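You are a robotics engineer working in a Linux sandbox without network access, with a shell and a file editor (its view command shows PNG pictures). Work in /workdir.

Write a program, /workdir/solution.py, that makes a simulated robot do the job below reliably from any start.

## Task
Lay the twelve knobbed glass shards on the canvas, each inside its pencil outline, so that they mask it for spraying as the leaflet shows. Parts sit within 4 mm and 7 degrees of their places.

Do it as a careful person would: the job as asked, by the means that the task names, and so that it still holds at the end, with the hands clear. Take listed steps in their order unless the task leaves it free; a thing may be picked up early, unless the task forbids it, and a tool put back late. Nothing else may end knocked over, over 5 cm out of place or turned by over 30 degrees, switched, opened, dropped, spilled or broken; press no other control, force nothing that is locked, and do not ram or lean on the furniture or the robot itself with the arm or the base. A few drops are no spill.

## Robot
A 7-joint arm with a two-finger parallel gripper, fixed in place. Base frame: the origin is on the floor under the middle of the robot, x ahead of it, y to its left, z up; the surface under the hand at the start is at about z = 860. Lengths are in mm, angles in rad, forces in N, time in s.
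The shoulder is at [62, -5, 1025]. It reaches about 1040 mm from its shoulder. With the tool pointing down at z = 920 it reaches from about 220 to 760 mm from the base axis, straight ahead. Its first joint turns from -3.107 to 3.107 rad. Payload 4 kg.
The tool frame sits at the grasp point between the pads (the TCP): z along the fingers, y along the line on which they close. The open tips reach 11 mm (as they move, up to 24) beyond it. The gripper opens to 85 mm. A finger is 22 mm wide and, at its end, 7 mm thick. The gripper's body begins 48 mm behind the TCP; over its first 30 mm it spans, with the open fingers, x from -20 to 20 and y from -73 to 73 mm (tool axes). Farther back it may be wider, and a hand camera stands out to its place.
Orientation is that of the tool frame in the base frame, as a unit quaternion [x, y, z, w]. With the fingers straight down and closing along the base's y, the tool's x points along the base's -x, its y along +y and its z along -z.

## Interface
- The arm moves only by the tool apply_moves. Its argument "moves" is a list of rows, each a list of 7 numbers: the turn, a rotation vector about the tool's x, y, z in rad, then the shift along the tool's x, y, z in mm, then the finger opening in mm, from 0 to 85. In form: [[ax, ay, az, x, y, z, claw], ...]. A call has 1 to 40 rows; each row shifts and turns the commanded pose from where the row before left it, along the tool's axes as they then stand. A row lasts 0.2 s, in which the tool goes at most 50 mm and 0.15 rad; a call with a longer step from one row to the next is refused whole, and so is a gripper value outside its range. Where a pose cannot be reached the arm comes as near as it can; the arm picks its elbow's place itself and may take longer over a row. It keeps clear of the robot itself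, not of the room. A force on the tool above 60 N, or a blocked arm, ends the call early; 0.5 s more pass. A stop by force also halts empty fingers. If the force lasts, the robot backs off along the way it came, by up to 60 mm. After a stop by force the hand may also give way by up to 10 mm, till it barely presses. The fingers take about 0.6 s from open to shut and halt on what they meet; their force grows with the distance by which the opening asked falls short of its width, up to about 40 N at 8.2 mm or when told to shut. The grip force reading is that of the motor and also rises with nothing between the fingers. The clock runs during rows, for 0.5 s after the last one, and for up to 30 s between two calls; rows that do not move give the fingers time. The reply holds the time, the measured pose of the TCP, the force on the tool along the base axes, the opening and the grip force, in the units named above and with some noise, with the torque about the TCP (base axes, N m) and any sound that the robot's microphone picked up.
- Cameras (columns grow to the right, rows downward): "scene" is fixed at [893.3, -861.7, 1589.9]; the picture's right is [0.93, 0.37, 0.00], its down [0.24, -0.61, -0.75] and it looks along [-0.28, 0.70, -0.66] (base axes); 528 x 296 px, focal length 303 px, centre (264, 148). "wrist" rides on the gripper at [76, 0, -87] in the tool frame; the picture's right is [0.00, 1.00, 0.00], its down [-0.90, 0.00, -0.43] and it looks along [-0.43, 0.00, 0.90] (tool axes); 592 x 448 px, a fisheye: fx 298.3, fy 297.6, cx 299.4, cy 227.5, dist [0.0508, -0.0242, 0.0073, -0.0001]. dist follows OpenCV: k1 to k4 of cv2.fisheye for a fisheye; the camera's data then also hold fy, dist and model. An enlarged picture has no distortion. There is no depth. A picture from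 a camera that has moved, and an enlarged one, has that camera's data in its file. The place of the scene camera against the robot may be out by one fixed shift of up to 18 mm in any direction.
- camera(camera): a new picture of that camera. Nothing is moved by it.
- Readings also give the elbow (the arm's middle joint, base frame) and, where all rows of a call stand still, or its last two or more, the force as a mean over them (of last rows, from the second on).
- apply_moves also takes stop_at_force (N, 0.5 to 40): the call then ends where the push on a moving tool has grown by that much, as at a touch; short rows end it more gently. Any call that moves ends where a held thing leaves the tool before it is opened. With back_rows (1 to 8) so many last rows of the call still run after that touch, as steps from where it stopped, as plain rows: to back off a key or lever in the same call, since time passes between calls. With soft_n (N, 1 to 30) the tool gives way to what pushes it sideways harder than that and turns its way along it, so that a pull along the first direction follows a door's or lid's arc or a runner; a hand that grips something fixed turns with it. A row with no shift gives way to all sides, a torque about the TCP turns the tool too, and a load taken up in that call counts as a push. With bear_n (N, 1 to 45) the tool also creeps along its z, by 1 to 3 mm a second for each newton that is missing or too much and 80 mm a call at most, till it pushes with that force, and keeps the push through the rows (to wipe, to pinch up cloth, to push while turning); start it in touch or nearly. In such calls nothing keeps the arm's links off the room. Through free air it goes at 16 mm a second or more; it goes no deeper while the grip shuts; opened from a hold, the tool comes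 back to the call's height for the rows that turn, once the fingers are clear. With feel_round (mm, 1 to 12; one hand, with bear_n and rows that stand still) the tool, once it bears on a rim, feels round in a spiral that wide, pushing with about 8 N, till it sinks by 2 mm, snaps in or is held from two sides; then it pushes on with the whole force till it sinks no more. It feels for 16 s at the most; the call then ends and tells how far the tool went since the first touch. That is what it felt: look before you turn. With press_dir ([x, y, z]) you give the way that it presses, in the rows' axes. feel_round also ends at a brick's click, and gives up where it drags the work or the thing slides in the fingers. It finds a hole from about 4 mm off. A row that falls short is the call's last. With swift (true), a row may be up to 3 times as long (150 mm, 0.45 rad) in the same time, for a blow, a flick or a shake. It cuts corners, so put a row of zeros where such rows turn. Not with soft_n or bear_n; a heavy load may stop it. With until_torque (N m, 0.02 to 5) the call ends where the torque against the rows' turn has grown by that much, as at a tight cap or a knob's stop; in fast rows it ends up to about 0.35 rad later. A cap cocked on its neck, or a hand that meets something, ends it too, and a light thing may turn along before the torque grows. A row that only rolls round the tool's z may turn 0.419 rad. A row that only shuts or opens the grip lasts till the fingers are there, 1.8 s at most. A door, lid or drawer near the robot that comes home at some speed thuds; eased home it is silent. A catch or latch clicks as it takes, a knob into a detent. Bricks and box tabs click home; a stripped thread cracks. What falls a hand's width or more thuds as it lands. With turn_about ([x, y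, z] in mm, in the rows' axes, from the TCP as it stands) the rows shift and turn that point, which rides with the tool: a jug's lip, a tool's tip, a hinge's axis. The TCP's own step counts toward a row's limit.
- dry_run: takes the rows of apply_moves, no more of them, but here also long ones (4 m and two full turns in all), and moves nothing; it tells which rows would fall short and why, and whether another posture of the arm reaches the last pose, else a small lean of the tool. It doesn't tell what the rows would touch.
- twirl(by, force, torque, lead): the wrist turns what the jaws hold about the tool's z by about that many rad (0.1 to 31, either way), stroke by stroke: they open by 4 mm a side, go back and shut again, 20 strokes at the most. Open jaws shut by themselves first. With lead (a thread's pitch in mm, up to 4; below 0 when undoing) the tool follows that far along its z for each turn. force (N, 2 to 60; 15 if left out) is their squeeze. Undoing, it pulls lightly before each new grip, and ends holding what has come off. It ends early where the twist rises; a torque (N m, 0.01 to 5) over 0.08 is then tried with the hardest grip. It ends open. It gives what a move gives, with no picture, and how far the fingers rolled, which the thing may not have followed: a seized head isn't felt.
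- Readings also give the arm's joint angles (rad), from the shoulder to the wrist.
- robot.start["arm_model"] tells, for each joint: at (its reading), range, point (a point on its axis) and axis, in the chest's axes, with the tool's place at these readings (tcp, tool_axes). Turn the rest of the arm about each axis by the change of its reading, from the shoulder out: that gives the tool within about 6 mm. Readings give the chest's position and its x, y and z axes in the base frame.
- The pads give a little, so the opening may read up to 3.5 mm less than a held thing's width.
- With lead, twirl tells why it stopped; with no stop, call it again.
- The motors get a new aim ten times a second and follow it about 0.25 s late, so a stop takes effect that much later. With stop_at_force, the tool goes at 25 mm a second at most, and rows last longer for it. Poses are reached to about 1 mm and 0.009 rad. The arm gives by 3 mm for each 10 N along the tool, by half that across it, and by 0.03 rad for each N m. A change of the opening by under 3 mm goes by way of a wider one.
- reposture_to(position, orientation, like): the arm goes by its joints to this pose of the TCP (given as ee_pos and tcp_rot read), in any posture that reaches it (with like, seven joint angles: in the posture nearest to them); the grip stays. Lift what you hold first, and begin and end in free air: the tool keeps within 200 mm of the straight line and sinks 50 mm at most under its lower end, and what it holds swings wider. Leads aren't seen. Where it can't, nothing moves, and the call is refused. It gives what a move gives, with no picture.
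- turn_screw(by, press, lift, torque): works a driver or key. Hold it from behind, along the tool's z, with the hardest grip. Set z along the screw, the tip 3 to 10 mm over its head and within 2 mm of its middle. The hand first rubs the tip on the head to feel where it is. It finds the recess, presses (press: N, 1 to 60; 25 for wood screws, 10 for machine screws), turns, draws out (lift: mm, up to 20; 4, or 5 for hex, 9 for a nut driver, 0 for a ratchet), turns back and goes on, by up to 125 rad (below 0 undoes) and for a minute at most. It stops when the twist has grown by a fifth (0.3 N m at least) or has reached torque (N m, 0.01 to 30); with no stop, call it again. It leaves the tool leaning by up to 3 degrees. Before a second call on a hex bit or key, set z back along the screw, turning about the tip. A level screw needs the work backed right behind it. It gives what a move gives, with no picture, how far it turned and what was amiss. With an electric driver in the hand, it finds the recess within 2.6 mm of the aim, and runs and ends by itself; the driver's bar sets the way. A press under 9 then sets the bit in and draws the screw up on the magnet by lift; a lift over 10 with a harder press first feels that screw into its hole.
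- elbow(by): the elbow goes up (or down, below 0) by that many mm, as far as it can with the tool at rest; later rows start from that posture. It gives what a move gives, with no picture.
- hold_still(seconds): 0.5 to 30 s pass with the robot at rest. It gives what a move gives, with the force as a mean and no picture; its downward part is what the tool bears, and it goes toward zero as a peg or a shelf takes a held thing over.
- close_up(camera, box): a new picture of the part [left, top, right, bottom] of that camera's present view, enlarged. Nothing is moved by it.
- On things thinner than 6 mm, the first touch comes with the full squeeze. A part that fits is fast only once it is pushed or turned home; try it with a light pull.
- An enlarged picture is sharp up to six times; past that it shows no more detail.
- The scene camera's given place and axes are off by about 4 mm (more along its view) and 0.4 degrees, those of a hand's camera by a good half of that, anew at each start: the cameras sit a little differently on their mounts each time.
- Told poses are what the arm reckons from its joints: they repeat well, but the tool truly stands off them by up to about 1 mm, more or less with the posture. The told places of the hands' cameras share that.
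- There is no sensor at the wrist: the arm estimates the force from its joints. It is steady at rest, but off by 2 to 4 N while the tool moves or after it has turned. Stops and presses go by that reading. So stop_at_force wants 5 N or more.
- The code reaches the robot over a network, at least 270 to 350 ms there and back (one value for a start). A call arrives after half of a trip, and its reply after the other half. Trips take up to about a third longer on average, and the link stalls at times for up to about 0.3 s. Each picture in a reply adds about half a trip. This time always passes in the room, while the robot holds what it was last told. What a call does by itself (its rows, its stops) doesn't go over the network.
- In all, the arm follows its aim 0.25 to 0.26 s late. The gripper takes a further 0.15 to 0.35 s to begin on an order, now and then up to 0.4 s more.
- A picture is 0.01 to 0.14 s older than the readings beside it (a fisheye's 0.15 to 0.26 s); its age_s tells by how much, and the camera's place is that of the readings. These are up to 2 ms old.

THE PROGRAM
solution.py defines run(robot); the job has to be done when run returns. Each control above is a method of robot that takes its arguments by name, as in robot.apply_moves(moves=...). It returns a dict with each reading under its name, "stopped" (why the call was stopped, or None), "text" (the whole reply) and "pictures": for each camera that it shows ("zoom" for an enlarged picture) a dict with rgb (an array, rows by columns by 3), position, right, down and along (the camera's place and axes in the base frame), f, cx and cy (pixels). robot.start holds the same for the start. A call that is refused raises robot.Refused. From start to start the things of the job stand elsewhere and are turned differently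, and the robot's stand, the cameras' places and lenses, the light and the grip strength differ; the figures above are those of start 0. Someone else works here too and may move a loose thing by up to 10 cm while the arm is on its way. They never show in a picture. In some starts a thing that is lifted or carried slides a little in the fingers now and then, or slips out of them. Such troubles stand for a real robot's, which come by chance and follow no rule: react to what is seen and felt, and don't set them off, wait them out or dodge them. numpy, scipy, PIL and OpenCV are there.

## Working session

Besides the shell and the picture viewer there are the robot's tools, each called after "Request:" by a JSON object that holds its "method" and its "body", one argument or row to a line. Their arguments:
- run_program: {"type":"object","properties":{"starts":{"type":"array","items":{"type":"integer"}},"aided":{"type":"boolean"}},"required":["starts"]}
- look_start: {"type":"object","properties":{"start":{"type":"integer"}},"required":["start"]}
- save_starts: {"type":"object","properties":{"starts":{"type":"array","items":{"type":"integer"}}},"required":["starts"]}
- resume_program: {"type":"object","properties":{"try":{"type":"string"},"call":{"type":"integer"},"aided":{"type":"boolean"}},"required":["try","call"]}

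Start 0 reads:
time: 0.0
ee_pos: [329.1, 183.6, 1171.6]
tcp_rot: [-0.001, 1.0, 0.001, 0.002]
force: [0.0, 0.0, 0.0]
ft_torque: [0.0, 0.0, 0.0]
finger_gap: 85.3
grip_force: 0.1
joint angles: [0.374, 0.037, -0.232, 1.422, 0.009, 1.681, 2.539]
elbow: [74.9, -0.1, 1445.1]
chest position: [-0.0, 0.0, 1024.7]
chest axes: [[1.0, 0.0004, 0.0], [-0.0004, 1.0, 0.0], [0.0, 0.0, 1.0]]
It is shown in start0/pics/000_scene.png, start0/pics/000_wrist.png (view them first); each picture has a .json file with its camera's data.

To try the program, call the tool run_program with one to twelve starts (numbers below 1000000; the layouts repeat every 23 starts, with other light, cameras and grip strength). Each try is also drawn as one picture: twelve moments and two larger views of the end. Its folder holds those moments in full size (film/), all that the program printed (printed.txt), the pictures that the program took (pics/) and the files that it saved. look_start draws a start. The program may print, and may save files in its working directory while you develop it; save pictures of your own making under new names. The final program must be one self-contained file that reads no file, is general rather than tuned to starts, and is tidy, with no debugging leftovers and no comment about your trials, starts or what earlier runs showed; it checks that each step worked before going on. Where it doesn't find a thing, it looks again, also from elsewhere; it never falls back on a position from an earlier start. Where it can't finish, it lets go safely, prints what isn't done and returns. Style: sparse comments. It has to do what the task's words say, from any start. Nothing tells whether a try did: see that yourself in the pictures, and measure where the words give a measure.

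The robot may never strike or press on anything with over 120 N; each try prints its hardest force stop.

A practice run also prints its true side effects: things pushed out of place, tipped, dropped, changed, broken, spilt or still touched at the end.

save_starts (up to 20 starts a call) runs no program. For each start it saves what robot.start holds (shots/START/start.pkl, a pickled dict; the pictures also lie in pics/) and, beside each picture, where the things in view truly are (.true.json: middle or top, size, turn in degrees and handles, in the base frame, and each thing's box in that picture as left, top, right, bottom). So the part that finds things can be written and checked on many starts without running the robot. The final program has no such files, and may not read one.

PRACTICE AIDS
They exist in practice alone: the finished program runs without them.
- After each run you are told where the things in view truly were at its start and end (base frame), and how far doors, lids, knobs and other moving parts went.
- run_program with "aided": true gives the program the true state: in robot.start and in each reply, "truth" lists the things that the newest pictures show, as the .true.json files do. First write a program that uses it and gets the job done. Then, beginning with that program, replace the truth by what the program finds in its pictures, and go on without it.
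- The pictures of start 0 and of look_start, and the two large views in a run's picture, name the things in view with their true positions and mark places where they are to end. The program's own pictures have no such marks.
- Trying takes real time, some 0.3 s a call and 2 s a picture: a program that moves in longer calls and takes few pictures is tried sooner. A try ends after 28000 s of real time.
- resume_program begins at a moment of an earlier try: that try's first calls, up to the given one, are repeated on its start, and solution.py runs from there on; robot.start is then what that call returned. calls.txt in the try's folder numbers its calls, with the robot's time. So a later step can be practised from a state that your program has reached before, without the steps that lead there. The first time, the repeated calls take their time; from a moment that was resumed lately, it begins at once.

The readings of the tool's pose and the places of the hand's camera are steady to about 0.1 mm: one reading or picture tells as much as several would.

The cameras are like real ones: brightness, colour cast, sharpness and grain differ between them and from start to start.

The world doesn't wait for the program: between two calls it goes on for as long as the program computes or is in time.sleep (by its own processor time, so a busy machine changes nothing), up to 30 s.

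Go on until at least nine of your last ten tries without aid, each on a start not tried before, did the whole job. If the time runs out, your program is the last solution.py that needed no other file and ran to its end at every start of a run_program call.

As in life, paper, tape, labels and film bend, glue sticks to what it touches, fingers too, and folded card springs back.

```bash
cd /workdir; ls -laR . | head -50; cat start0/pics/*.json; nproc; free -g
```

```text
.:
total 16
drwxr-xr-x  4 agent agent 4096 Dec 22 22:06 .
drwxr-xr-x 22 root  root  4096 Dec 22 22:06 ..
drwxr-xr-x  2 agent agent 4096 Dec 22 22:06 pics
drwxr-xr-x  3 agent agent 4096 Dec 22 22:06 start0

./pics:
total 8
drwxr-xr-x 2 agent agent 4096 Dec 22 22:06 .
drwxr-xr-x 4 agent agent 4096 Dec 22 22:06 ..

./start0:
total 12
drwxr-xr-x 3 agent agent 4096 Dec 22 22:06 .
drwxr-xr-x 4 agent agent 4096 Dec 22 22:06 ..
drwxr-xr-x 2 agent agent 4096 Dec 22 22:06 pics

./start0/pics:
total 696
drwxr-xr-x 2 agent agent   4096 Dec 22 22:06 .
drwxr-xr-x 3 agent agent   4096 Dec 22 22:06 ..
-rw-r--r-- 1 agent agent    196 Jan  1  1970 000_scene.json
-rw-r--r-- 1 agent agent 280169 Jan  1  1970 000_scene.png
-rw-r--r-- 1 agent agent    268 Jan  1  1970 000_wrist.json
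-rw-r--r-- 1 agent agent 413436 Jan  1  1970 000_wrist.png
{"position": [893.3, -861.7, 1589.9], "right": [0.9284, 0.3717, 0.0], "down": [0.2448, -0.6114, -0.7525], "along": [-0.2797, 0.6986, -0.6586], "f": 303.0, "cx": 264.0, "cy": 148.0, "age_s": 0.095}{"position": [253.7, 184.2, 1258.4], "right": [-0.0008, 1.0, 0.0005], "down": [0.901, 0.0006, 0.4338], "along": [0.4338, 0.0008, -0.901], "f": 298.3, "cx": 299.4, "cy": 227.5, "fy": 297.6, "dist": [0.0508, -0.0242, 0.0073, -0.0001], "model": "fisheye", "age_s": 0.179}2
               total        used        free      shared  buff/cache   available
Mem:               3           0           3           0           0           3
Swap:              0           0           0
```

View /workdir/start0/pics/000_scene.png

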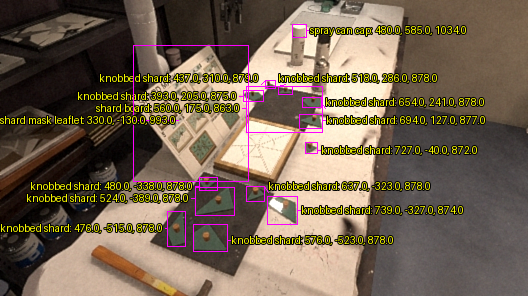

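View /workdir/start0/pics/000_wrist.png

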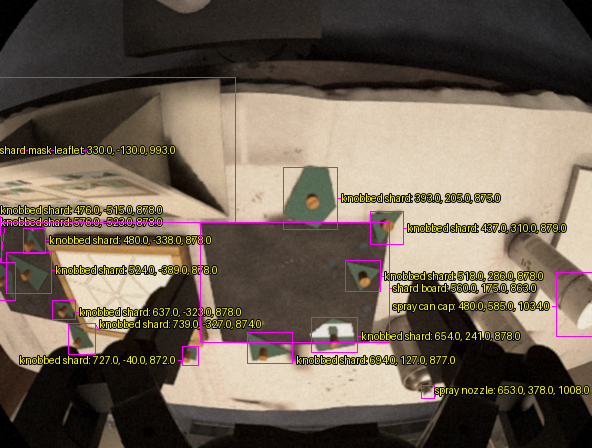

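Request:
{"method": "save_starts", "body": {
  "starts": [0,1,2,3,4,5,6,7]
}}

```text
shots/0: start.pkl, pics/000_scene.true.json, pics/000_wrist.true.json
shots/1: start.pkl, pics/000_scene.true.json, pics/000_wrist.true.json
shots/2: start.pkl, pics/000_scene.true.json, pics/000_wrist.true.json
shots/3: start.pkl, pics/000_scene.true.json, pics/000_wrist.true.json
shots/4: start.pkl, pics/000_scene.true.json, pics/000_wrist.true.json
shots/5: start.pkl, pics/000_scene.true.json, pics/000_wrist.true.json
shots/6: start.pkl, pics/000_scene.true.json, pics/000_wrist.true.json
shots/7: start.pkl, pics/000_scene.true.json, pics/000_wrist.true.json
```

```bash
cd /workdir; ls -R shots/0; cat shots/0/pics/000_scene.true.json; echo; cat shots/0/pics/000_wrist.true.json; python3 -c "
import pickle
d=pickle.load(open('shots/0/start.pkl','rb'))
for k,v in d.items():
    if k!='pictures': print(k,v)
for k,v in d['pictures'].items():
    print(k,{a:(b if a!='rgb' else b.shape) for a,b in v.items()})
import cv2,scipy,numpy,sys;print(cv2.__version__,scipy.__version__,numpy.__version__,sys.version)
"; pip list 2>/dev/null
```

```text
shots/0:
pics
start.pkl

shots/0/pics:
000_scene.json
000_scene.png
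000_scene.true.json
000_wrist.json
000_wrist.png
000_wrist.true.json
{"time_s": 0.0, "things": [{"name": "knobbed shard", "centre": [524.0, -389.0, 878.0], "size": [113.0, 87.0, 24.0], "yaw": 34.0, "tilt": 0, "foot_top_z": [866.0, 890.0], "box": [195, 187, 234, 215]}, {"name": "knobbed shard", "centre": [576.0, -523.0, 878.0], "size": [70.0, 98.0, 24.0], "yaw": 58.0, "tilt": 0, "foot_top_z": [866.0, 890.0], "box": [193, 224, 227, 251]}, {"name": "knobbed shard", "centre": [739.0, -327.0, 874.0], "size": [59.0, 108.0, 24.0], "yaw": 72.0, "tilt": 5, "foot_top_z": [857.0, 891.0], "box": [267, 196, 297, 224]}, {"name": "knobbed shard", "centre": [476.0, -515.0, 878.0], "size": [107.0, 46.0, 24.0], "yaw": 127.0, "tilt": 0, "foot_top_z": [866.0, 890.0], "box": [167, 211, 185, 246]}, {"name": "knobbed shard", "centre": [637.0, -323.0, 878.0], "size": [67.0, 41.0, 24.0], "yaw": 84.0, "tilt": 0, "foot_top_z": [866.0, 890.0], "box": [246, 186, 264, 201]}, {"name": "knobbed shard", "centre": [480.0, -338.0, 878.0], "size": [57.0, 47.0, 24.0], "yaw": 38.0, "tilt": 0, "foot_top_z": [866.0, 890.0], "box": [199, 177, 217, 190]}, {"name": "knobbed shard", "centre": [654.0, 241.0, 878.0], "size": [82.0, 76.0, 24.0], "yaw": 14.0, "tilt": 0, "foot_top_z": [866.0, 890.0], "box": [302, 97, 321, 107]}, {"name": "knobbed shard", "centre": [393.0, 205.0, 875.0], "size": [85.0, 64.0, 24.0], "yaw": 155.0, "tilt": 4, "foot_top_z": [859.0, 891.0], "box": [243, 90, 263, 101]}, {"name": "knobbed shard", "centre": [694.0, 127.0, 877.0], "size": [94.0, 79.0, 24.0], "yaw": -180.0, "tilt": 6, "foot_top_z": [860.0, 894.0], "box": [299, 114, 322, 128]}, {"name": "knobbed shard", "centre": [518.0, 286.0, 878.0], "size": [64.0, 46.0, 24.0], "yaw": 22.0, "tilt": 0, "foot_top_z": [866.0, 890.0], "box": [278, 86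, 292, 94]}, {"name": "knobbed shard", "centre": [727.0, -40.0, 872.0], "size": [60.0, 48.0, 24.0], "yaw": -55.0, "tilt": 0, "foot_top_z": [860.0, 884.0], "box": [305, 142, 317, 153]}, {"name": "knobbed shard", "centre": [437.0, 310.0, 879.0], "size": [49.0, 51.0, 24.0], "yaw": 3.0, "tilt": 19, "foot_top_z": [860.0, 899.0], "box": [265, 80, 275, 88]}, {"name": "shard board", "centre": [560.0, 175.0, 863.0], "size": [280.0, 250.0, 6.0], "yaw": 90.0, "tilt": 0, "foot_top_z": [860.0, 866.0], "box": [246, 86, 322, 132]}, {"name": "shard mask leaflet", "centre": [330.0, -130.0, 993.0], "size": [420.0, 193.0, 265.0], "yaw": 90.0, "tilt": 0, "foot_top_z": [860.0, 1125.0], "box": [133, 45, 248, 181]}, {"name": "spray nozzle", "centre": [653.0, 378.0, 1008.0], "moves": "slides", "axis": [0.0, 0.0, -1.0], "now": -0.0, "shut_open": [0.0, 3.0]}, {"name": "spray can cap", "centre": [480.0, 585.0, 1034.0], "size": [64.0, 62.0, 42.0], "yaw": 75.0, "tilt": 0, "foot_top_z": [1013.0, 1055.0], "box": [292, 24, 306, 37]}]}
{"time_s": 0.0, "things": [{"name": "knobbed shard", "centre": [524.0, -389.0, 878.0], "size": [113.0, 87.0, 24.0], "yaw": 34.0, "tilt": 0, "foot_top_z": [866.0, 890.0], "box": [6, 252, 51, 293]}, {"name": "knobbed shard", "centre": [576.0, -523.0, 878.0], "size": [70.0, 98.0, 24.0], "yaw": 58.0, "tilt": 0, "foot_top_z": [866.0, 890.0], "box": [-7, 262, 15, 300]}, {"name": "knobbed shard", "centre": [739.0, -327.0, 874.0], "size": [59.0, 108.0, 24.0], "yaw": 72.0, "tilt": 5, "foot_top_z": [857.0, 891.0], "box": [68, 323, 95, 354]}, {"name": "knobbed shard", "centre": [476.0, -515.0, 878.0], "size": [107.0, 46.0, 24.0], "yaw": 127.0, "tilt": 0, "foot_top_z": [866.0, 890.0], "box": [-20, 235, 1, 261]}, {"name": "knobbed shard", "centre": [637.0, -323.0, 878.0], "size": [67.0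, 41.0, 24.0], "yaw": 84.0, "tilt": 0, "foot_top_z": [866.0, 890.0], "box": [52, 300, 75, 319]}, {"name": "knobbed shard", "centre": [480.0, -338.0, 878.0], "size": [57.0, 47.0, 24.0], "yaw": 38.0, "tilt": 0, "foot_top_z": [866.0, 890.0], "box": [23, 228, 45, 253]}, {"name": "knobbed shard", "centre": [654.0, 241.0, 878.0], "size": [82.0, 76.0, 24.0], "yaw": 14.0, "tilt": 0, "foot_top_z": [866.0, 890.0], "box": [311, 317, 357, 352]}, {"name": "knobbed shard", "centre": [393.0, 205.0, 875.0], "size": [85.0, 64.0, 24.0], "yaw": 155.0, "tilt": 4, "foot_top_z": [859.0, 891.0], "box": [283, 167, 337, 229]}, {"name": "knobbed shard", "centre": [694.0, 127.0, 877.0], "size": [94.0, 79.0, 24.0], "yaw": -180.0, "tilt": 6, "foot_top_z": [860.0, 894.0], "box": [247, 332, 292, 363]}, {"name": "knobbed shard", "centre": [518.0, 286.0, 878.0], "size": [64.0, 46.0, 24.0], "yaw": 22.0, "tilt": 0, "foot_top_z": [866.0, 890.0], "box": [345, 260, 380, 291]}, {"name": "knobbed shard", "centre": [727.0, -40.0, 872.0], "size": [60.0, 48.0, 24.0], "yaw": -55.0, "tilt": 0, "foot_top_z": [860.0, 884.0], "box": [182, 346, 198, 365]}, {"name": "knobbed shard", "centre": [437.0, 310.0, 879.0], "size": [49.0, 51.0, 24.0], "yaw": 3.0, "tilt": 19, "foot_top_z": [860.0, 899.0], "box": [370, 211, 403, 244]}, {"name": "shard board", "centre": [560.0, 175.0, 863.0], "size": [280.0, 250.0, 6.0], "yaw": 90.0, "tilt": 0, "foot_top_z": [860.0, 866.0], "box": [200, 222, 389, 342]}, {"name": "shard mask leaflet", "centre": [330.0, -130.0, 993.0], "size": [420.0, 193.0, 265.0], "yaw": 90.0, "tilt": 0, "foot_top_z": [860.0, 1125.0], "box": [-53, 77, 235, 222]}, {"name": "spray nozzle", "centre": [653.0, 378.0, 1008.0], "moves": "slides", "axis": [0.0, 0.0, -1.0], "now": -0.0, "shut_open": [0.0, 3.0], "box": [421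, 385, 434, 398]}, {"name": "spray can cap", "centre": [480.0, 585.0, 1034.0], "size": [64.0, 62.0, 42.0], "yaw": 75.0, "tilt": 0, "foot_top_z": [1013.0, 1055.0], "box": [556, 272, 610, 336]}]}stopped None
text time: 0.0
ee_pos: [329.1, 183.6, 1171.6]
tcp_rot: [-0.001, 1.0, 0.001, 0.002]
force: [0.0, 0.0, 0.0]
ft_torque: [0.0, 0.0, 0.0]
finger_gap: 85.3
grip_force: 0.1
joint angles: [0.374, 0.037, -0.232, 1.422, 0.009, 1.681, 2.539]
elbow: [74.9, -0.1, 1445.1]
chest position: [-0.0, 0.0, 1024.7]
chest axes: [[1.0, 0.0004, 0.0], [-0.0004, 1.0, 0.0], [0.0, 0.0, 1.0]]
time 0.0
ee_pos [329.1, 183.6, 1171.6]
tcp_rot [-0.001, 1.0, 0.001, 0.002]
force [0.0, 0.0, 0.0]
ft_torque [0.0, 0.0, 0.0]
finger_gap 85.3
grip_force 0.1
joint angles [0.374, 0.037, -0.232, 1.422, 0.009, 1.681, 2.539]
elbow [74.9, -0.1, 1445.1]
chest position [-0.0, 0.0, 1024.7]
chest axes [[1.0, 0.0004, 0.0], [-0.0004, 1.0, 0.0], [0.0, 0.0, 1.0]]
arm_model {'at': [0.37385, 0.03648, -0.23143, 1.42157, 0.00908, 1.68058, 2.53876], 'range': [[-3.05433, 3.05433], [-2.19911, 2.19911], [-3.05433, 3.05433], [0.03491, 2.53073], [-3.05433, 3.05433], [-2.04204, 2.04204], [-3.05433, 3.05433]], 'point': [[60.0, 0.0, -128.4], [62.0, -5.0, 0.0], [71.4, -8.1, 210.2], [75.0, -0.1, 420.5], [241.7, 122.8, 444.2], [328.3, 182.7, 456.2], [328.8, 183.2, 288.8]], 'axis': [[0.0, 0.0, 1.0], [-0.3652, 0.9309, 0.0], [-0.034, -0.0133, -0.9993], [-0.5689, 0.8224, 0.0084], [-0.8176, -0.5645, -0.1134], [-0.5681, 0.823, -0.0006], [-0.0036, -0.0017, 1.0]], 'slides': [False, False, False, False, False, False, False], 'tcp': [329.3, 183.4, 146.8], 'tool_axes': [[-1.0, -0.0014, -0.0036], [-0.0014, 1.0, 0.0017], [0.0036, 0.0017, -1.0]]}
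scene {'position': array([ 893.3, -861.7, 1589.9]), 'right': array([0.9284, 0.3717, 0.    ]), 'down': array([ 0.2448, -0.6114, -0.7525]), 'along': array([-0.2797,  0.6986, -0.6586]), 'f': 303.0, 'cx': 264.0, 'cy': 148.0, 'age_s': 0.095, 'rgb': (296, 528, 3)}
wrist {'position': array([ 253.7,  184.2, 1258.4]), 'right': array([-8.e-04,  1.e+00,  5.e-04]), 'down': array([9.010e-01, 6.000e-04, 4.338e-01]), 'along': array([ 4.338e-01,  8.000e-04, -9.010e-01]), 'f': 298.3, 'cx': 299.4, 'cy': 227.5, 'fy': 297.6, 'dist': array([ 0.0508, -0.0242,  0.0073, -0.0001]), 'model': 'fisheye', 'age_s': 0.179, 'rgb': (448, 592, 3)}
4.12.0 1.16.1 2.3.5 3.13.15 (main, Aug  5 2026, 12:25:43) [GCC 15.3.0]
```

```bash
cd /workdir; mkdir -p v; python3 -c "
import pickle,cv2,numpy as np
S=[];W=[]
for i in range(8):
    d=pickle.load(open(f'shots/{i}/start.pkl','rb'))
    print(i,d['ee_pos'],d['tcp_rot'],d['joint angles'],d['chest position'],d['pictures']['scene']['position'],d['pictures']['scene']['f'],d['pictures']['scene']['rgb'].shape,d['pictures']['wrist']['f'],d['pictures']['wrist']['rgb'].shape)
    S.append(d['pictures']['scene']['rgb']);W.append(d['pictures']['wrist']['rgb'])
cv2.imwrite('v/s.png',cv2.resize(np.vstack([np.hstack(S[i:i+2]) for i in range(0,8,2)]),None,fx=1.5,fy=1.5,interpolation=cv2.INTER_CUBIC)[...,::-1])
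cv2.imwrite('v/w.png',np.vstack([np.hstack(W[i:i+3]) for i in range(0,6,3)])[...,::-1])
"
```

```text
0 [329.1, 183.6, 1171.6] [-0.001, 1.0, 0.001, 0.002] [0.374, 0.037, -0.232, 1.422, 0.009, 1.681, 2.539] [-0.0, 0.0, 1024.7] [ 893.3 -861.7 1589.9] 303.0 (296, 528, 3) 298.3 (448, 592, 3)
1 [372.5, -307.3, 1088.1] [-0.001, 1.0, 0.0, 0.0] [-0.503, 0.307, 0.396, 1.372, -0.117, 1.485, -2.248] [0.1, 0.1, 1025.0] [ 990.6 -627.5 1747.9] 299.1 (296, 528, 3) 298.3 (448, 592, 3)
2 [436.4, -111.0, 1113.7] [-0.001, 1.0, 0.001, 0.001] [0.183, 0.197, 0.604, 1.449, -0.113, 1.529, -2.724] [-0.2, 0.1, 1024.7] [ 853.8  532.2 1677.1] 320.5 (296, 528, 3) 298.3 (448, 592, 3)
3 [306.3, 218.4, 1205.5] [-0.001, 1.0, 0.0, 0.0] [0.716, 0.054, -0.005, 1.293, 0.0, 1.794, 2.423] [0.1, 0.1, 1024.7] [1340.8  702.4 1725.1] 406.6 (296, 528, 3) 298.3 (448, 592, 3)
4 [234.4, -294.4, 1137.4] [-0.001, 1.0, 0.0, 0.0] [-0.991, 0.065, 0.052, 1.499, -0.003, 1.578, -2.096] [-0.1, 0.1, 1024.7] [1052.8 -876.4 1980.9] 392.1 (296, 528, 3) 298.3 (448, 592, 3)
5 [340.3, 160.7, 1174.6] [-0.002, 1.0, 0.0, 0.0] [0.307, 0.033, -0.218, 1.414, 0.007, 1.695, 2.621] [0.2, 0.1, 1024.7] [ 855.6  578.5 1592.6] 317.1 (296, 528, 3) 298.3 (448, 592, 3)
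6 [359.7, -110.7, 1162.2] [0.0, 1.0, 0.0, 0.001] [-0.227, 0.01, 0.136, 1.477, -0.002, 1.653, -2.78] [0.0, 0.1, 1024.8] [1168.9  826.1 1746.4] 406.6 (296, 528, 3) 298.3 (448, 592, 3)
7 [361.9, -102.9, 1168.9] [-0.001, 1.0, 0.0, 0.0] [-0.202, 0.01, 0.133, 1.456, -0.002, 1.676, -2.805] [0.1, -0.0, 1024.7] [ 898.7 -661.9 1766.6] 278.8 (296, 528, 3) 298.3 (448, 592, 3)
```

View /workdir/v/s.png

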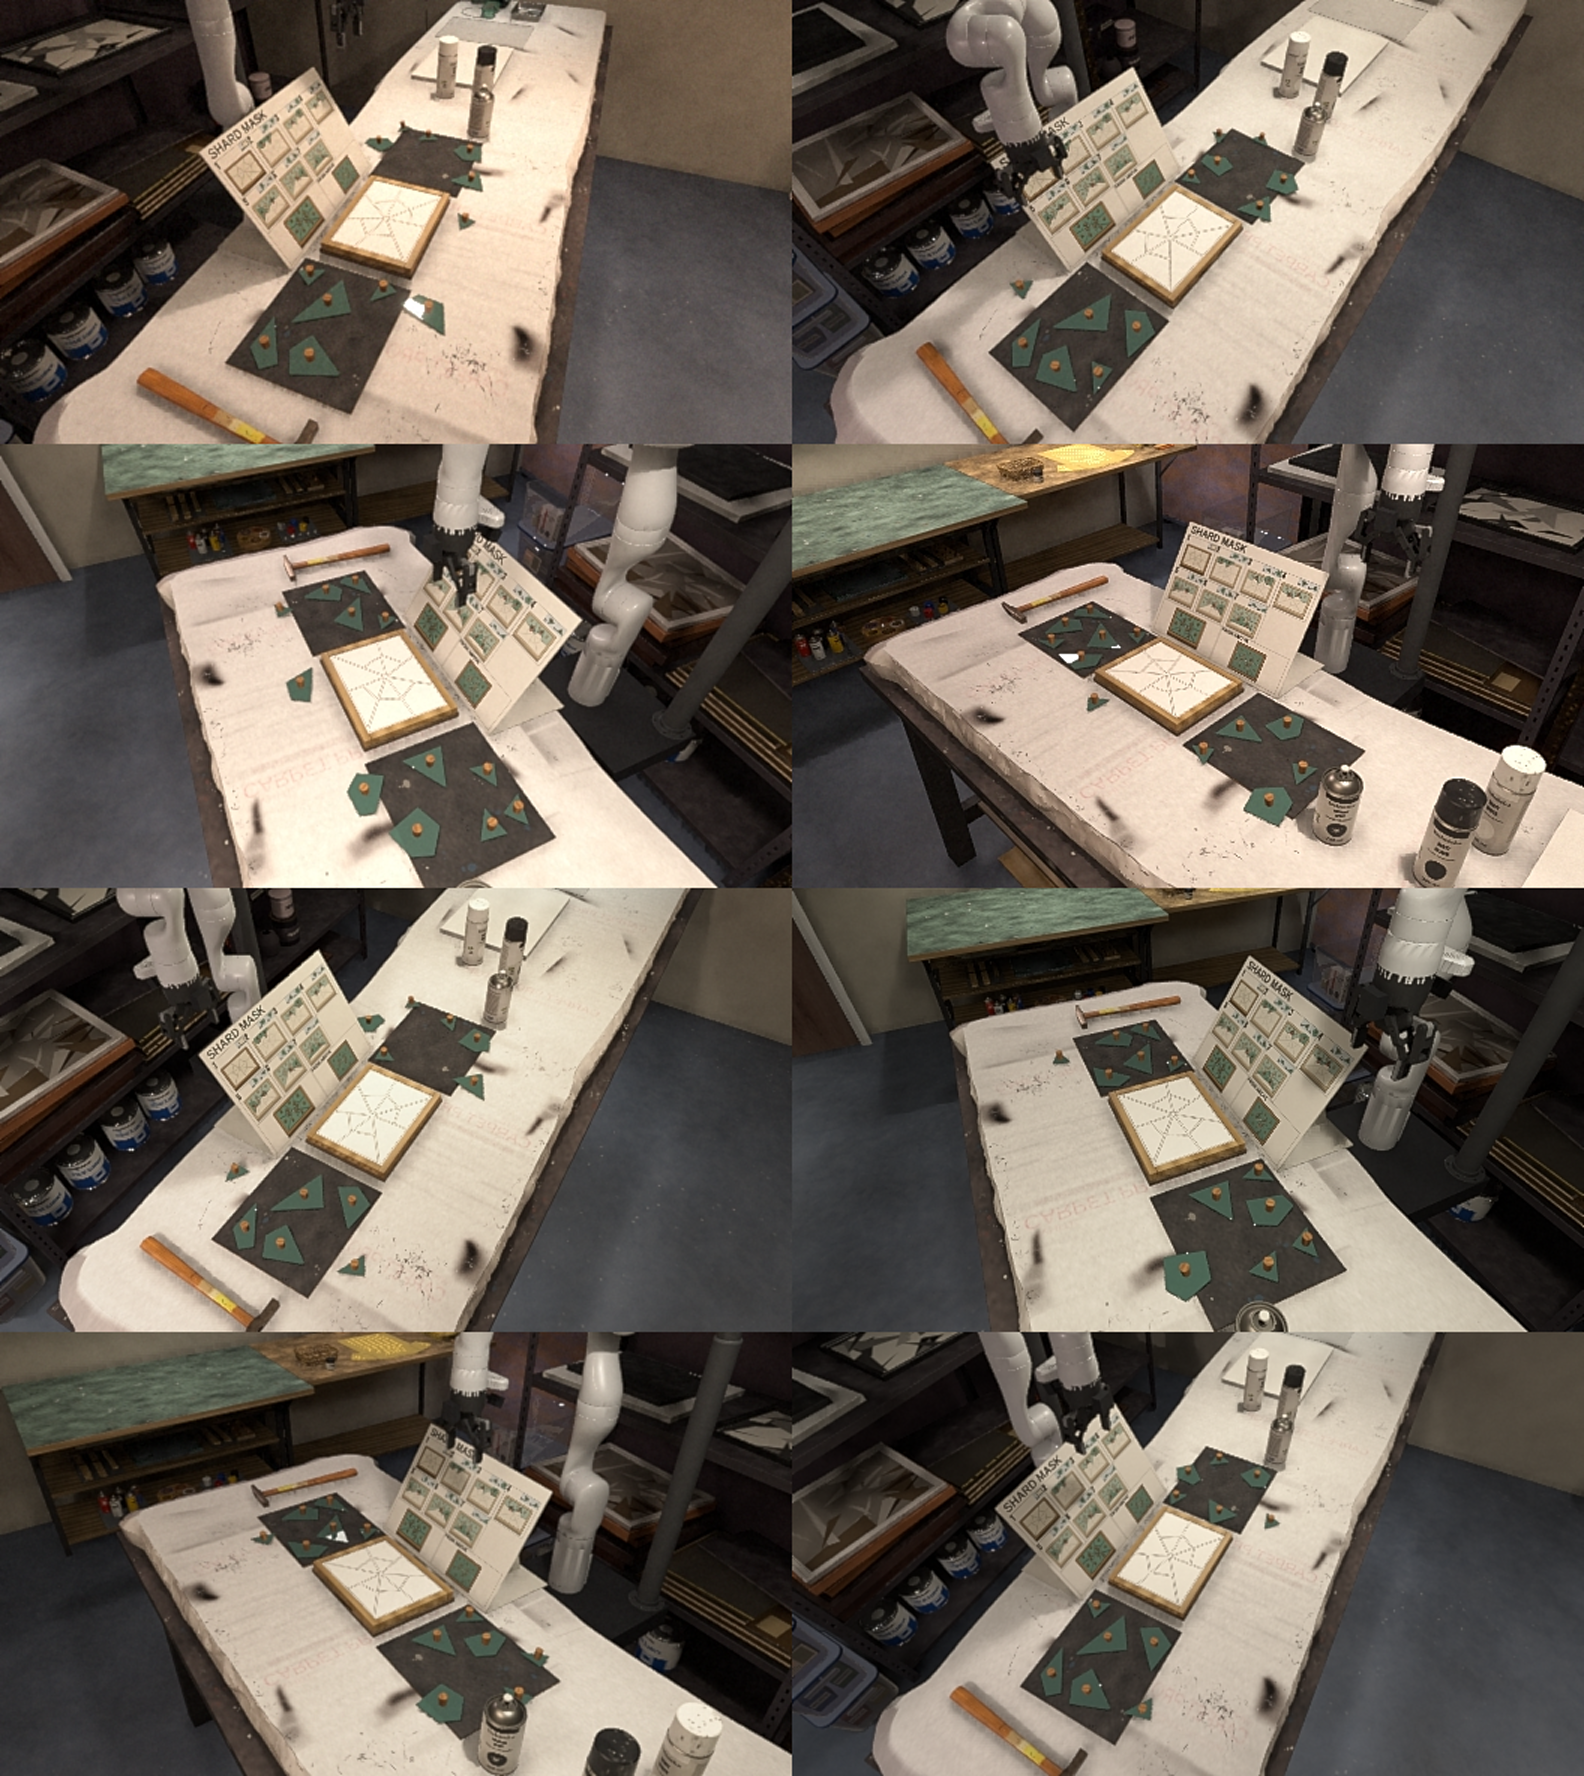

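View /workdir/v/w.png

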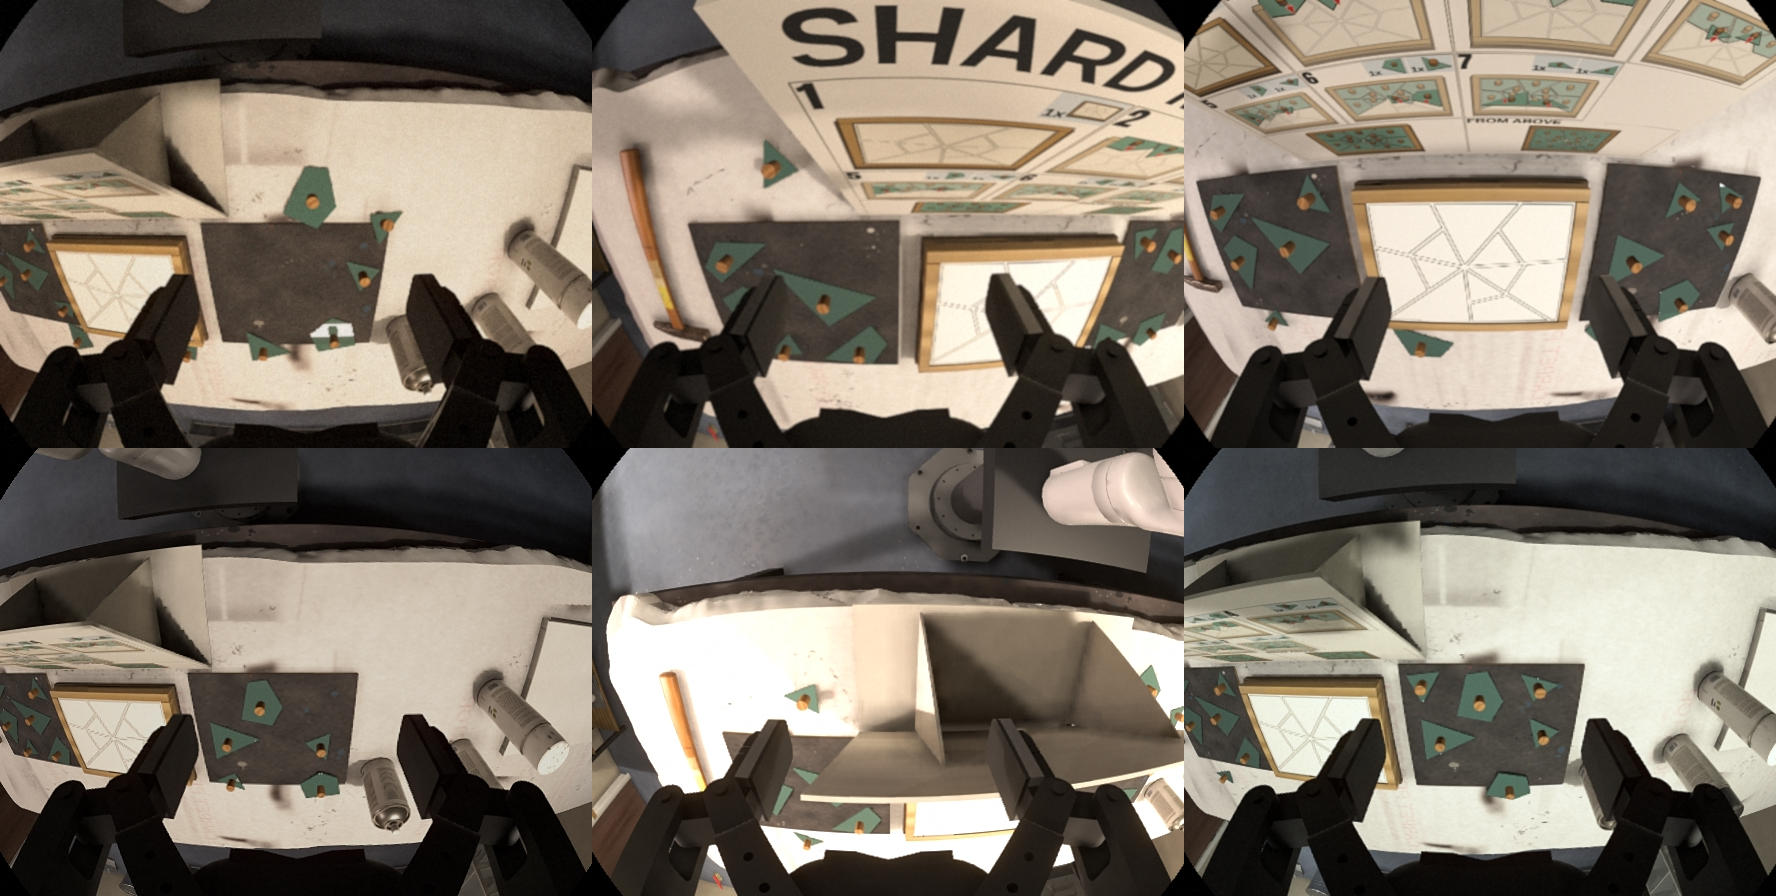

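Request:
{"method": "look_start", "body": {
  "start": 2
}}

```text
time: 0.0
ee_pos: [436.4, -111.0, 1113.7]
tcp_rot: [-0.001, 1.0, 0.001, 0.001]
force: [0.0, 0.0, 0.0]
ft_torque: [0.0, 0.0, 0.0]
finger_gap: 85.3
grip_force: 0.1
joint angles: [0.183, 0.197, 0.604, 1.449, -0.113, 1.529, -2.724]
elbow: [145.9, 9.0, 1436.7]
chest position: [-0.2, 0.1, 1024.7]
chest axes: [[1.0, 0.0004, 0.0], [-0.0004, 1.0, 0.0], [0.0, 0.0, 1.0]]
pictures: runs/002_start2/pics/000_scene.png, runs/002_start2/pics/000_wrist.png
```

Request:
{"method": "save_starts", "body": {
  "starts": [8,9,10,11,12,13,14,15,16,17,18,19,20,21,22]
}}

```text
shots/8: start.pkl, pics/000_scene.true.json, pics/000_wrist.true.json
shots/9: start.pkl, pics/000_scene.true.json, pics/000_wrist.true.json
shots/10: start.pkl, pics/000_scene.true.json, pics/000_wrist.true.json
shots/11: start.pkl, pics/000_scene.true.json, pics/000_wrist.true.json
shots/12: start.pkl, pics/000_scene.true.json, pics/000_wrist.true.json
shots/13: start.pkl, pics/000_scene.true.json, pics/000_wrist.true.json
shots/14: start.pkl, pics/000_scene.true.json, pics/000_wrist.true.json
shots/15: start.pkl, pics/000_scene.true.json, pics/000_wrist.true.json
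shots/16: start.pkl, pics/000_scene.true.json, pics/000_wrist.true.json
shots/17: start.pkl, pics/000_scene.true.json, pics/000_wrist.true.json
shots/18: start.pkl, pics/000_scene.true.json, pics/000_wrist.true.json
shots/19: start.pkl, pics/000_scene.true.json, pics/000_wrist.true.json
shots/20: start.pkl, pics/000_scene.true.json, pics/000_wrist.true.json
shots/21: start.pkl, pics/000_scene.true.json, pics/000_wrist.true.json
shots/22: start.pkl, pics/000_scene.true.json, pics/000_wrist.true.json
```

View /workdir/runs/002_start2/pics/000_wrist.png

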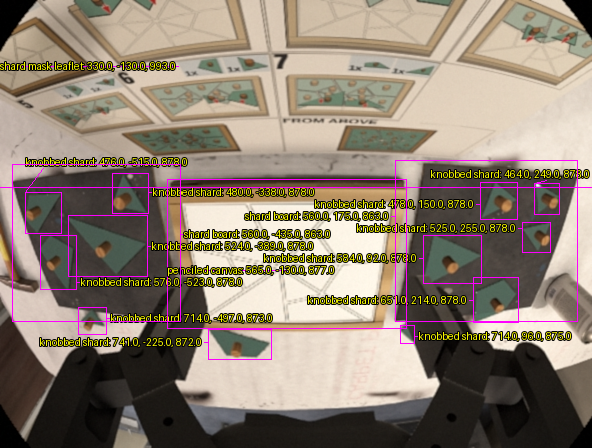

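```bash
cd /workdir; python3 -c "
import json,pickle
import numpy as np
al=[]
for i in range(23):
    d=pickle.load(open(f'shots/{i}/start.pkl','rb'))
    T={}
    for c in ['scene','wrist']:
        for t in json.load(open(f'shots/{i}/pics/000_{c}.true.json'))['things']:
            T[(t['name'],tuple(t.get('centre',t.get('top',[]))))]=t
    sh=[t for t in T.values() if t['name']=='knobbed shard']
    print(i,d['ee_pos'],len(sh),[t['tilt'] for t in sh],[(t['name'][-7:],t['centre'],t.get('yaw')) for t in T.values() if t['name']!='knobbed shard'])
    al.append(sorted([tuple(t['size']) for t in sh]))
print(len(set(map(tuple,al))))
"
```

```text
0 [329.1, 183.6, 1171.6] 12 [0, 0, 5, 0, 0, 0, 0, 4, 6, 0, 0, 19] [('d board', [560.0, 175.0, 863.0], 90.0), ('leaflet', [330.0, -130.0, 993.0], 90.0), (' nozzle', [653.0, 378.0, 1008.0], None), ('can cap', [480.0, 585.0, 1034.0], 75.0)]
1 [372.5, -307.3, 1088.1] 12 [0, 0, 0, 0, 0, 0, 0, 0, 0, 10, 0, 9] [('leaflet', [330.0, -130.0, 993.0], 90.0), ('d board', [560.0, -435.0, 863.0], 90.0), (' canvas', [565.0, -130.0, 877.0], 90.0)]
2 [436.4, -111.0, 1113.7] 12 [0, 0, 0, 0, 10, 0, 0, 7, 0, 0, 0, 0] [('leaflet', [330.0, -130.0, 993.0], 90.0), (' canvas', [565.0, -130.0, 877.0], 90.0), ('d board', [560.0, 175.0, 863.0], 90.0), ('d board', [560.0, -435.0, 863.0], 90.0)]
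3 [306.3, 218.4, 1205.5] 12 [0, 0, 0, 0, 0, 0, 8, 0, 0, 0, 0, 0] [('d board', [560.0, 175.0, 863.0], 90.0), (' nozzle', [653.0, 378.0, 1008.0], None), ('leaflet', [330.0, -130.0, 993.0], 90.0), ('can cap', [480.0, 585.0, 1034.0], 75.0)]
4 [234.4, -294.4, 1137.4] 12 [0, 0, 0, 0, 0, 0, 0, 0, 7, 0, 0, 14] [('leaflet', [330.0, -130.0, 993.0], 90.0), ('d board', [560.0, -435.0, 863.0], 90.0)]
5 [340.3, 160.7, 1174.6] 12 [0, 0, 0, 0, 0, 0, 8, 0, 0, 0, 0, 0] [('leaflet', [330.0, -130.0, 993.0], 90.0), ('d board', [560.0, 175.0, 863.0], 90.0), (' nozzle', [653.0, 378.0, 1008.0], None)]
6 [359.7, -110.7, 1162.2] 12 [0, 0, 0, 0, 9, 0, 0, 0, 0, 0, 0, 10] [('leaflet', [330.0, -130.0, 993.0], 90.0), (' canvas', [565.0, -130.0, 877.0], 90.0)]
7 [361.9, -102.9, 1168.9] 12 [0, 0, 0, 0, 9, 0, 0, 0, 0, 0, 0, 0] [('leaflet', [330.0, -130.0, 993.0], 90.0), (' canvas', [565.0, -130.0, 877.0], 90.0)]
8 [377.7, -314.5, 1120.1] 12 [0, 0, 0, 0, 0, 0, 0, 0, 6, 0, 0, 0] [('d board', [560.0, -335.0, 863.0], 90.0), ('leaflet', [330.0, -30.0, 993.0], 90.0), (' hammer', [485.0, -562.0, 870.0], 86.0), (' canvas', [565.0, -30.0, 877.0], 90.0)]
9 [452.5, 81.7, 1123.1] 12 [0, 0, 0, 0, 0, 0, 0, 0, 0, 0, 0, 0] [('d board', [560.0, 175.0, 863.0], 90.0), ('leaflet', [330.0, -130.0, 993.0], 90.0), (' canvas', [565.0, -130.0, 877.0], 90.0), ('ray can', [653.0, 378.0, 929.0], 127.0)]
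10 [378.1, -224.8, 1150.1] 12 [0, 0, 0, 0, 11, 0, 0, 0, 0, 10, 0, 0] [('leaflet', [330.0, -30.0, 993.0], 90.0), ('d board', [560.0, -335.0, 863.0], 90.0), (' canvas', [565.0, -30.0, 877.0], 90.0)]
11 [347.2, -300.2, 1136.6] 12 [0, 0, 0, 0, 0, 0, 0, 0, 0, 0, 9, 0] [('leaflet', [330.0, -80.0, 993.0], 90.0), ('d board', [560.0, -385.0, 863.0], 90.0), (' canvas', [565.0, -80.0, 877.0], 90.0)]
12 [431.3, 158.4, 1173.0] 12 [0, 0, 4, 0, 8, 0, 0, 0, 0, 0, 0, 0] [('d board', [560.0, 175.0, 863.0], 90.0), ('leaflet', [330.0, -130.0, 993.0], 90.0), ('ray can', [653.0, 378.0, 929.0], 127.0), (' canvas', [565.0, -130.0, 877.0], 90.0)]
13 [452.3, 85.7, 1088.0] 12 [0, 0, 5, 0, 0, 0, 8, 0, 0, 0, 12, 13] [('d board', [560.0, 175.0, 863.0], 90.0), ('leaflet', [330.0, -130.0, 993.0], 90.0), (' canvas', [565.0, -130.0, 877.0], 90.0), (' nozzle', [653.0, 378.0, 1008.0], None)]
14 [342.5, -306.2, 1131.0] 12 [0, 0, 0, 0, 0, 0, 0, 0, 0, 0, 0, 0] [('leaflet', [330.0, -130.0, 993.0], 90.0), ('d board', [576.0, -432.0, 863.0], 87.0), (' canvas', [565.0, -130.0, 877.0], 90.0)]
15 [215.8, -307.5, 1150.3] 12 [0, 0, 0, 0, 0, 0, 0, 0, 0, 10, 0, 8] [('leaflet', [330.0, -130.0, 993.0], 90.0)]
16 [366.5, 88.5, 1161.5] 12 [0, 0, 5, 0, 0, 0, 6, 6, 0, 0, 0, 0] [('leaflet', [330.0, -130.0, 993.0], 90.0), ('d board', [560.0, 175.0, 863.0], 90.0), (' canvas', [565.0, -130.0, 877.0], 90.0)]
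17 [403.4, -221.1, 1128.3] 12 [0, 0, 0, 0, 0, 0, 7, 0, 0, 0, 0, 0] [('leaflet', [330.0, -80.0, 993.0], 90.0), (' canvas', [565.0, -80.0, 877.0], 90.0), ('d board', [560.0, -385.0, 863.0], 90.0)]
18 [364.9, -90.2, 1171.1] 12 [0, 0, 6, 0, 0, 0, 0, 0, 0, 0, 0, 0] [('leaflet', [330.0, -130.0, 993.0], 90.0), (' canvas', [565.0, -130.0, 877.0], 90.0)]
19 [232.5, -295.7, 1163.6] 12 [0, 0, 6, 0, 12, 0, 0, 0, 0, 0, 0, 0] [('leaflet', [330.0, -130.0, 993.0], 90.0)]
20 [214.4, -308.7, 1120.5] 12 [0, 0, 4, 0, 0, 0, 0, 0, 0, 0, 0, 0] [('leaflet', [330.0, -130.0, 993.0], 90.0)]
21 [447.4, -105.3, 1115.5] 12 [0, 0, 6, 0, 0, 0, 7, 0, 7, 0, 0, 16] [('leaflet', [330.0, -130.0, 993.0], 90.0), (' canvas', [565.0, -130.0, 877.0], 90.0), ('d board', [560.0, 175.0, 863.0], 90.0), ('d board', [560.0, -435.0, 863.0], 90.0)]
22 [374.0, -42.1, 1189.6] 12 [0, 0, 0, 0, 17, 0, 0, 0, 0, 0, 0, 0] [('leaflet', [330.0, -130.0, 993.0], 90.0), (' canvas', [565.0, -130.0, 877.0], 90.0), ('d board', [560.0, 175.0, 863.0], 90.0)]
1
```

```bash
cd /workdir; cat > truth.py <<'E'
import json
def things(i):
    T={}
    for c in ['scene','wrist']:
        for t in json.load(open(f'shots/{i}/pics/000_{c}.true.json'))['things']:
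            T[(t['name'],tuple(t.get('centre',t.get('top',[]))))]=t
    return list(T.values())
E
python3 -c "
from truth import *
import numpy as np,cv2
im=np.full((1000,1500,3),255,np.uint8)
P=lambda x,y:(int(y+800),int(x))
seen=set()
by={}
for i in range(23):
    for t in things(i):
        if t['name'] not in seen: seen.add(t['name']); print(t)
        c=t['centre']
        if t['name']=='knobbed shard':
            by.setdefault(tuple(t['size']),[]).append((c[0],c[1],t['yaw']))
            cv2.circle(im,P(*c[:2]),3,(0,0,255) if t['tilt'] else (0,140,0),-1)
        elif 'size' in t:
            a=np.radians(t['yaw']);R=np.array([[np.cos(a),-np.sin(a)],[np.sin(a),np.cos(a)]])
            q=[c[:2]+R@(np.array(s)*t['size'][:2]/2) for s in [(1,1),(1,-1),(-1,-1),(-1,1)]]
            cv2.polylines(im,[np.array([P(*p) for p in q])],True,(100,100,100))
for r in (760,800,900): cv2.circle(im,P(60,0),r,(255,0,0))
cv2.imwrite('v/a.png',im)
for k,v in by.items(): v=np.array(v);print(k,v.min(0),v.max(0),np.hypot(v[:,0]-60,v[:,1]).max())
"
```

```text
{'name': 'knobbed shard', 'centre': [524.0, -389.0, 878.0], 'size': [113.0, 87.0, 24.0], 'yaw': 34.0, 'tilt': 0, 'foot_top_z': [866.0, 890.0], 'box': [6, 252, 51, 293]}
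{'name': 'shard board', 'centre': [560.0, 175.0, 863.0], 'size': [280.0, 250.0, 6.0], 'yaw': 90.0, 'tilt': 0, 'foot_top_z': [860.0, 866.0], 'box': [200, 222, 389, 342]}
{'name': 'shard mask leaflet', 'centre': [330.0, -130.0, 993.0], 'size': [420.0, 193.0, 265.0], 'yaw': 90.0, 'tilt': 0, 'foot_top_z': [860.0, 1125.0], 'box': [-53, 77, 235, 222]}
{'name': 'spray nozzle', 'centre': [653.0, 378.0, 1008.0], 'moves': 'slides', 'axis': [0.0, 0.0, -1.0], 'now': -0.0, 'shut_open': [0.0, 3.0], 'box': [421, 385, 434, 398]}
{'name': 'spray can cap', 'centre': [480.0, 585.0, 1034.0], 'size': [64.0, 62.0, 42.0], 'yaw': 75.0, 'tilt': 0, 'foot_top_z': [1013.0, 1055.0], 'box': [556, 272, 610, 336]}
{'name': 'penciled canvas', 'centre': [565.0, -130.0, 877.0], 'size': [280.0, 220.0, 34.0], 'yaw': 90.0, 'tilt': 0, 'foot_top_z': [860.0, 894.0], 'box': [322, 233, 533, 373]}
{'name': 'tack hammer', 'centre': [485.0, -562.0, 870.0], 'size': [124.0, 322.0, 21.0], 'yaw': 86.0, 'tilt': 0, 'foot_top_z': [858.0, 881.0], 'box': [102, 122, 151, 327]}
{'name': 'webbing spray can', 'centre': [653.0, 378.0, 929.0], 'size': [69.0, 69.0, 138.0], 'yaw': 127.0, 'tilt': 0, 'foot_top_z': [860.0, 998.0], 'box': [455, 264, 544, 353]}
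(113.0, 87.0, 24.0) [ 494. -390.  -89.] [ 565. -289.  175.] 626.039136156838
(70.0, 98.0, 24.0) [ 576. -523.   55.] [ 587. -423.   59.] 741.0600515477811
(59.0, 108.0, 24.0) [ 653. -415. -119.] [ 741. -225.  105.] 791.5181615098924
(107.0, 46.0, 24.0) [ 446. -532. -156.] [ 488. -415.  127.] 665.0300745079128
(67.0, 41.0, 24.0) [ 357. -499. -120.] [ 743. -223.  157.] 844.6881081203878
(57.0, 47.0, 24.0) [ 325. -484. -174.] [ 733. -179.  131.] 722.5634920199054
(82.0, 76.0, 24.0) [ 519.  134. -178.] [699. 346. 170.] 696.4976669020507
(85.0, 64.0, 24.0) [ 332.   49. -105.] [744. 323. 177.] 685.7528709382119
(94.0, 79.0, 24.0) [ 340.   -2. -180.] [748. 230. 160.] 688.0029069706028
(64.0, 46.0, 24.0) [ 454.  158. -161.] [701. 353. 173.] 668.2828742381478
(60.0, 48.0, 24.0) [ 330. -206. -176.] [740. 225. 172.] 697.1312645406172
(49.0, 51.0, 24.0) [ 419.   63. -179.] [694. 408. 153.] 678.6376057956116
```

View /workdir/v/a.png

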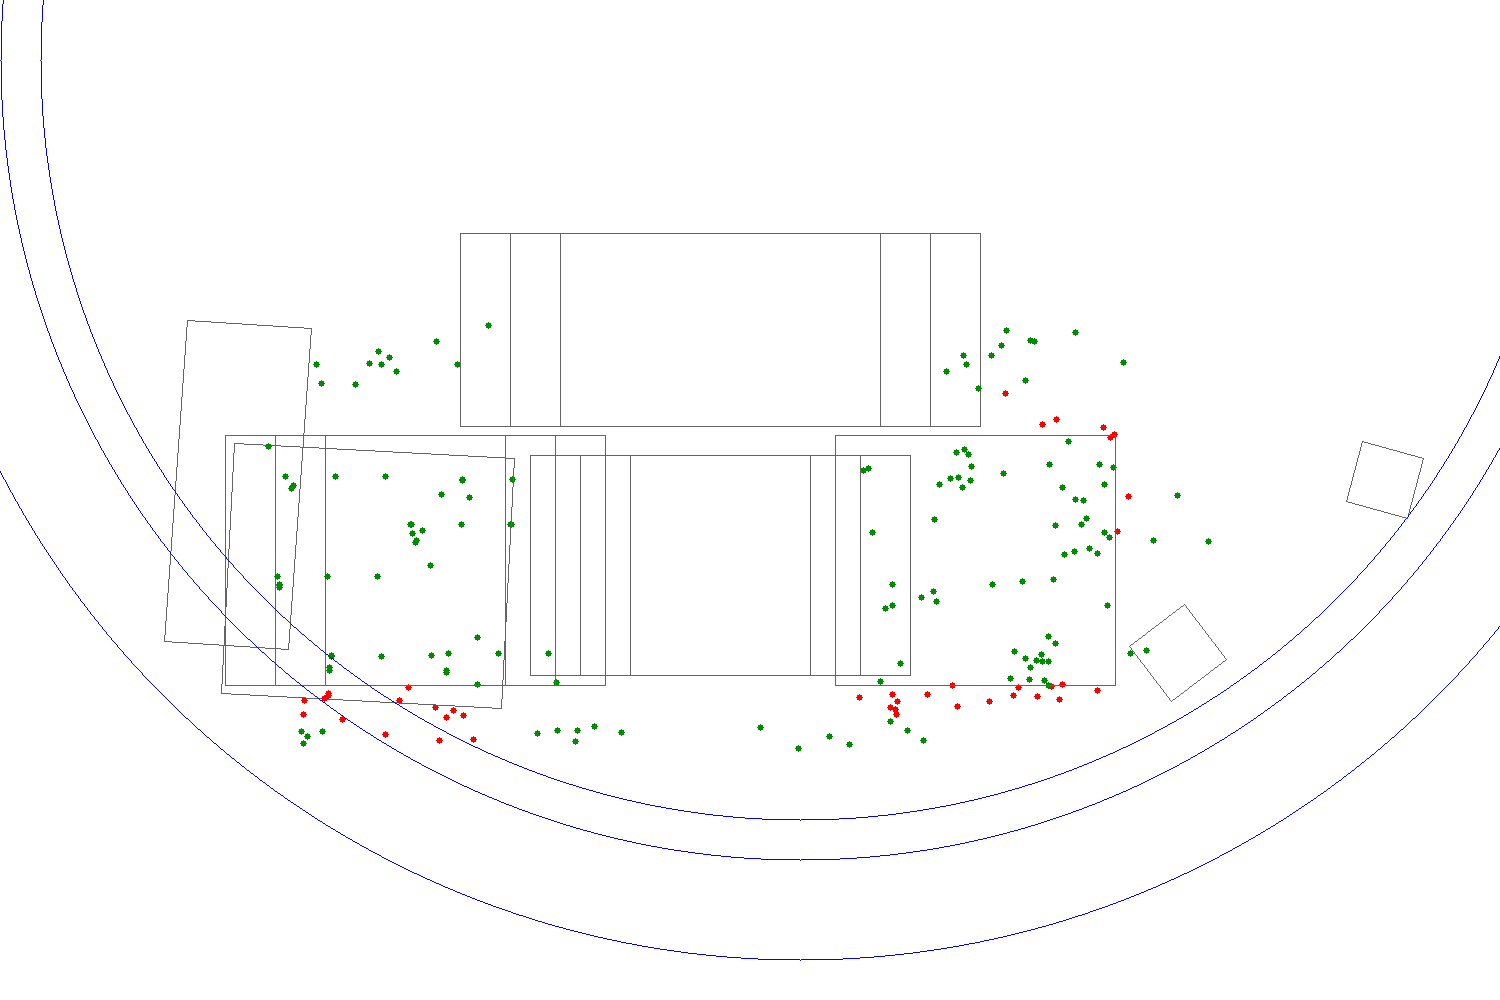

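```bash
cd /workdir; cat > solution.py <<'E'
import numpy as np, pickle
from scipy.spatial.transform import Rotation as Rot
def run(robot):
    log=[]
    st={'r':robot.start}
    def rec(tag,r):
        log.append((tag,r)); print(tag, r['text'].replace('\n',' | ')); return r
    def pose():
        r=st['r']; return np.array(r['ee_pos'],float),Rot.from_quat(r['tcp_rot']).as_matrix()
    def go(p,R,claw=85):
        p0,R0=pose(); p=np.array(p,float)
        rv=Rot.from_matrix(R0.T@R).as_rotvec()
        n=int(max(np.linalg.norm(p-p0)/40,np.linalg.norm(rv)/0.13))+1
        rows=[];Rc=R0
        for i in range(n):
            rows.append([*(rv/n),*(Rc.T@(p-p0)/n),claw]); Rc=Rc@Rot.from_rotvec(rv/n).as_matrix()
        st['r']=rec('go %s'%p,robot.apply_moves(moves=[[float(v) for v in r] for r in rows]))
        print(list(st['r'].keys()), list(st['r'].get('pictures',{}).keys()))
    def down(yaw,pitch=0):
        return Rot.from_euler('z',yaw).as_matrix()@np.diag([1.,-1,-1])@Rot.from_euler('y',pitch).as_matrix()
    print([a for a in dir(robot)])
    rec('sc',robot.close_up(camera='scene',box=[250,45,370,175]))
    rec('sc',robot.close_up(camera='scene',box=[240,50,328,100]))
    rec('sc',robot.close_up(camera='scene',box=[280,70,368,120]))
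    p,R=pose()
    go(p+[0,0,50],R)
    go([500,0,1230],down(np.pi/2))
    go([560,-130,1150],down(0))
    rec('w',robot.camera(camera='wrist'))
    go([520,-130,1100],down(0,-0.5))
    rec('w',robot.camera(camera='wrist'))
    rec('z',robot.close_up(camera='wrist',box=[100,20,500,320]))
    go([520,-130,1020],down(0,0.2))
    rec('w',robot.camera(camera='wrist'))
    rec('z',robot.close_up(camera='wrist',box=[100,20,500,320]))
    print(robot.dry_run(moves=[[0,0,0,300,0,0,85]]))
    pickle.dump(log,open('log.pkl','wb'))
E
```

```text
(no output)
```

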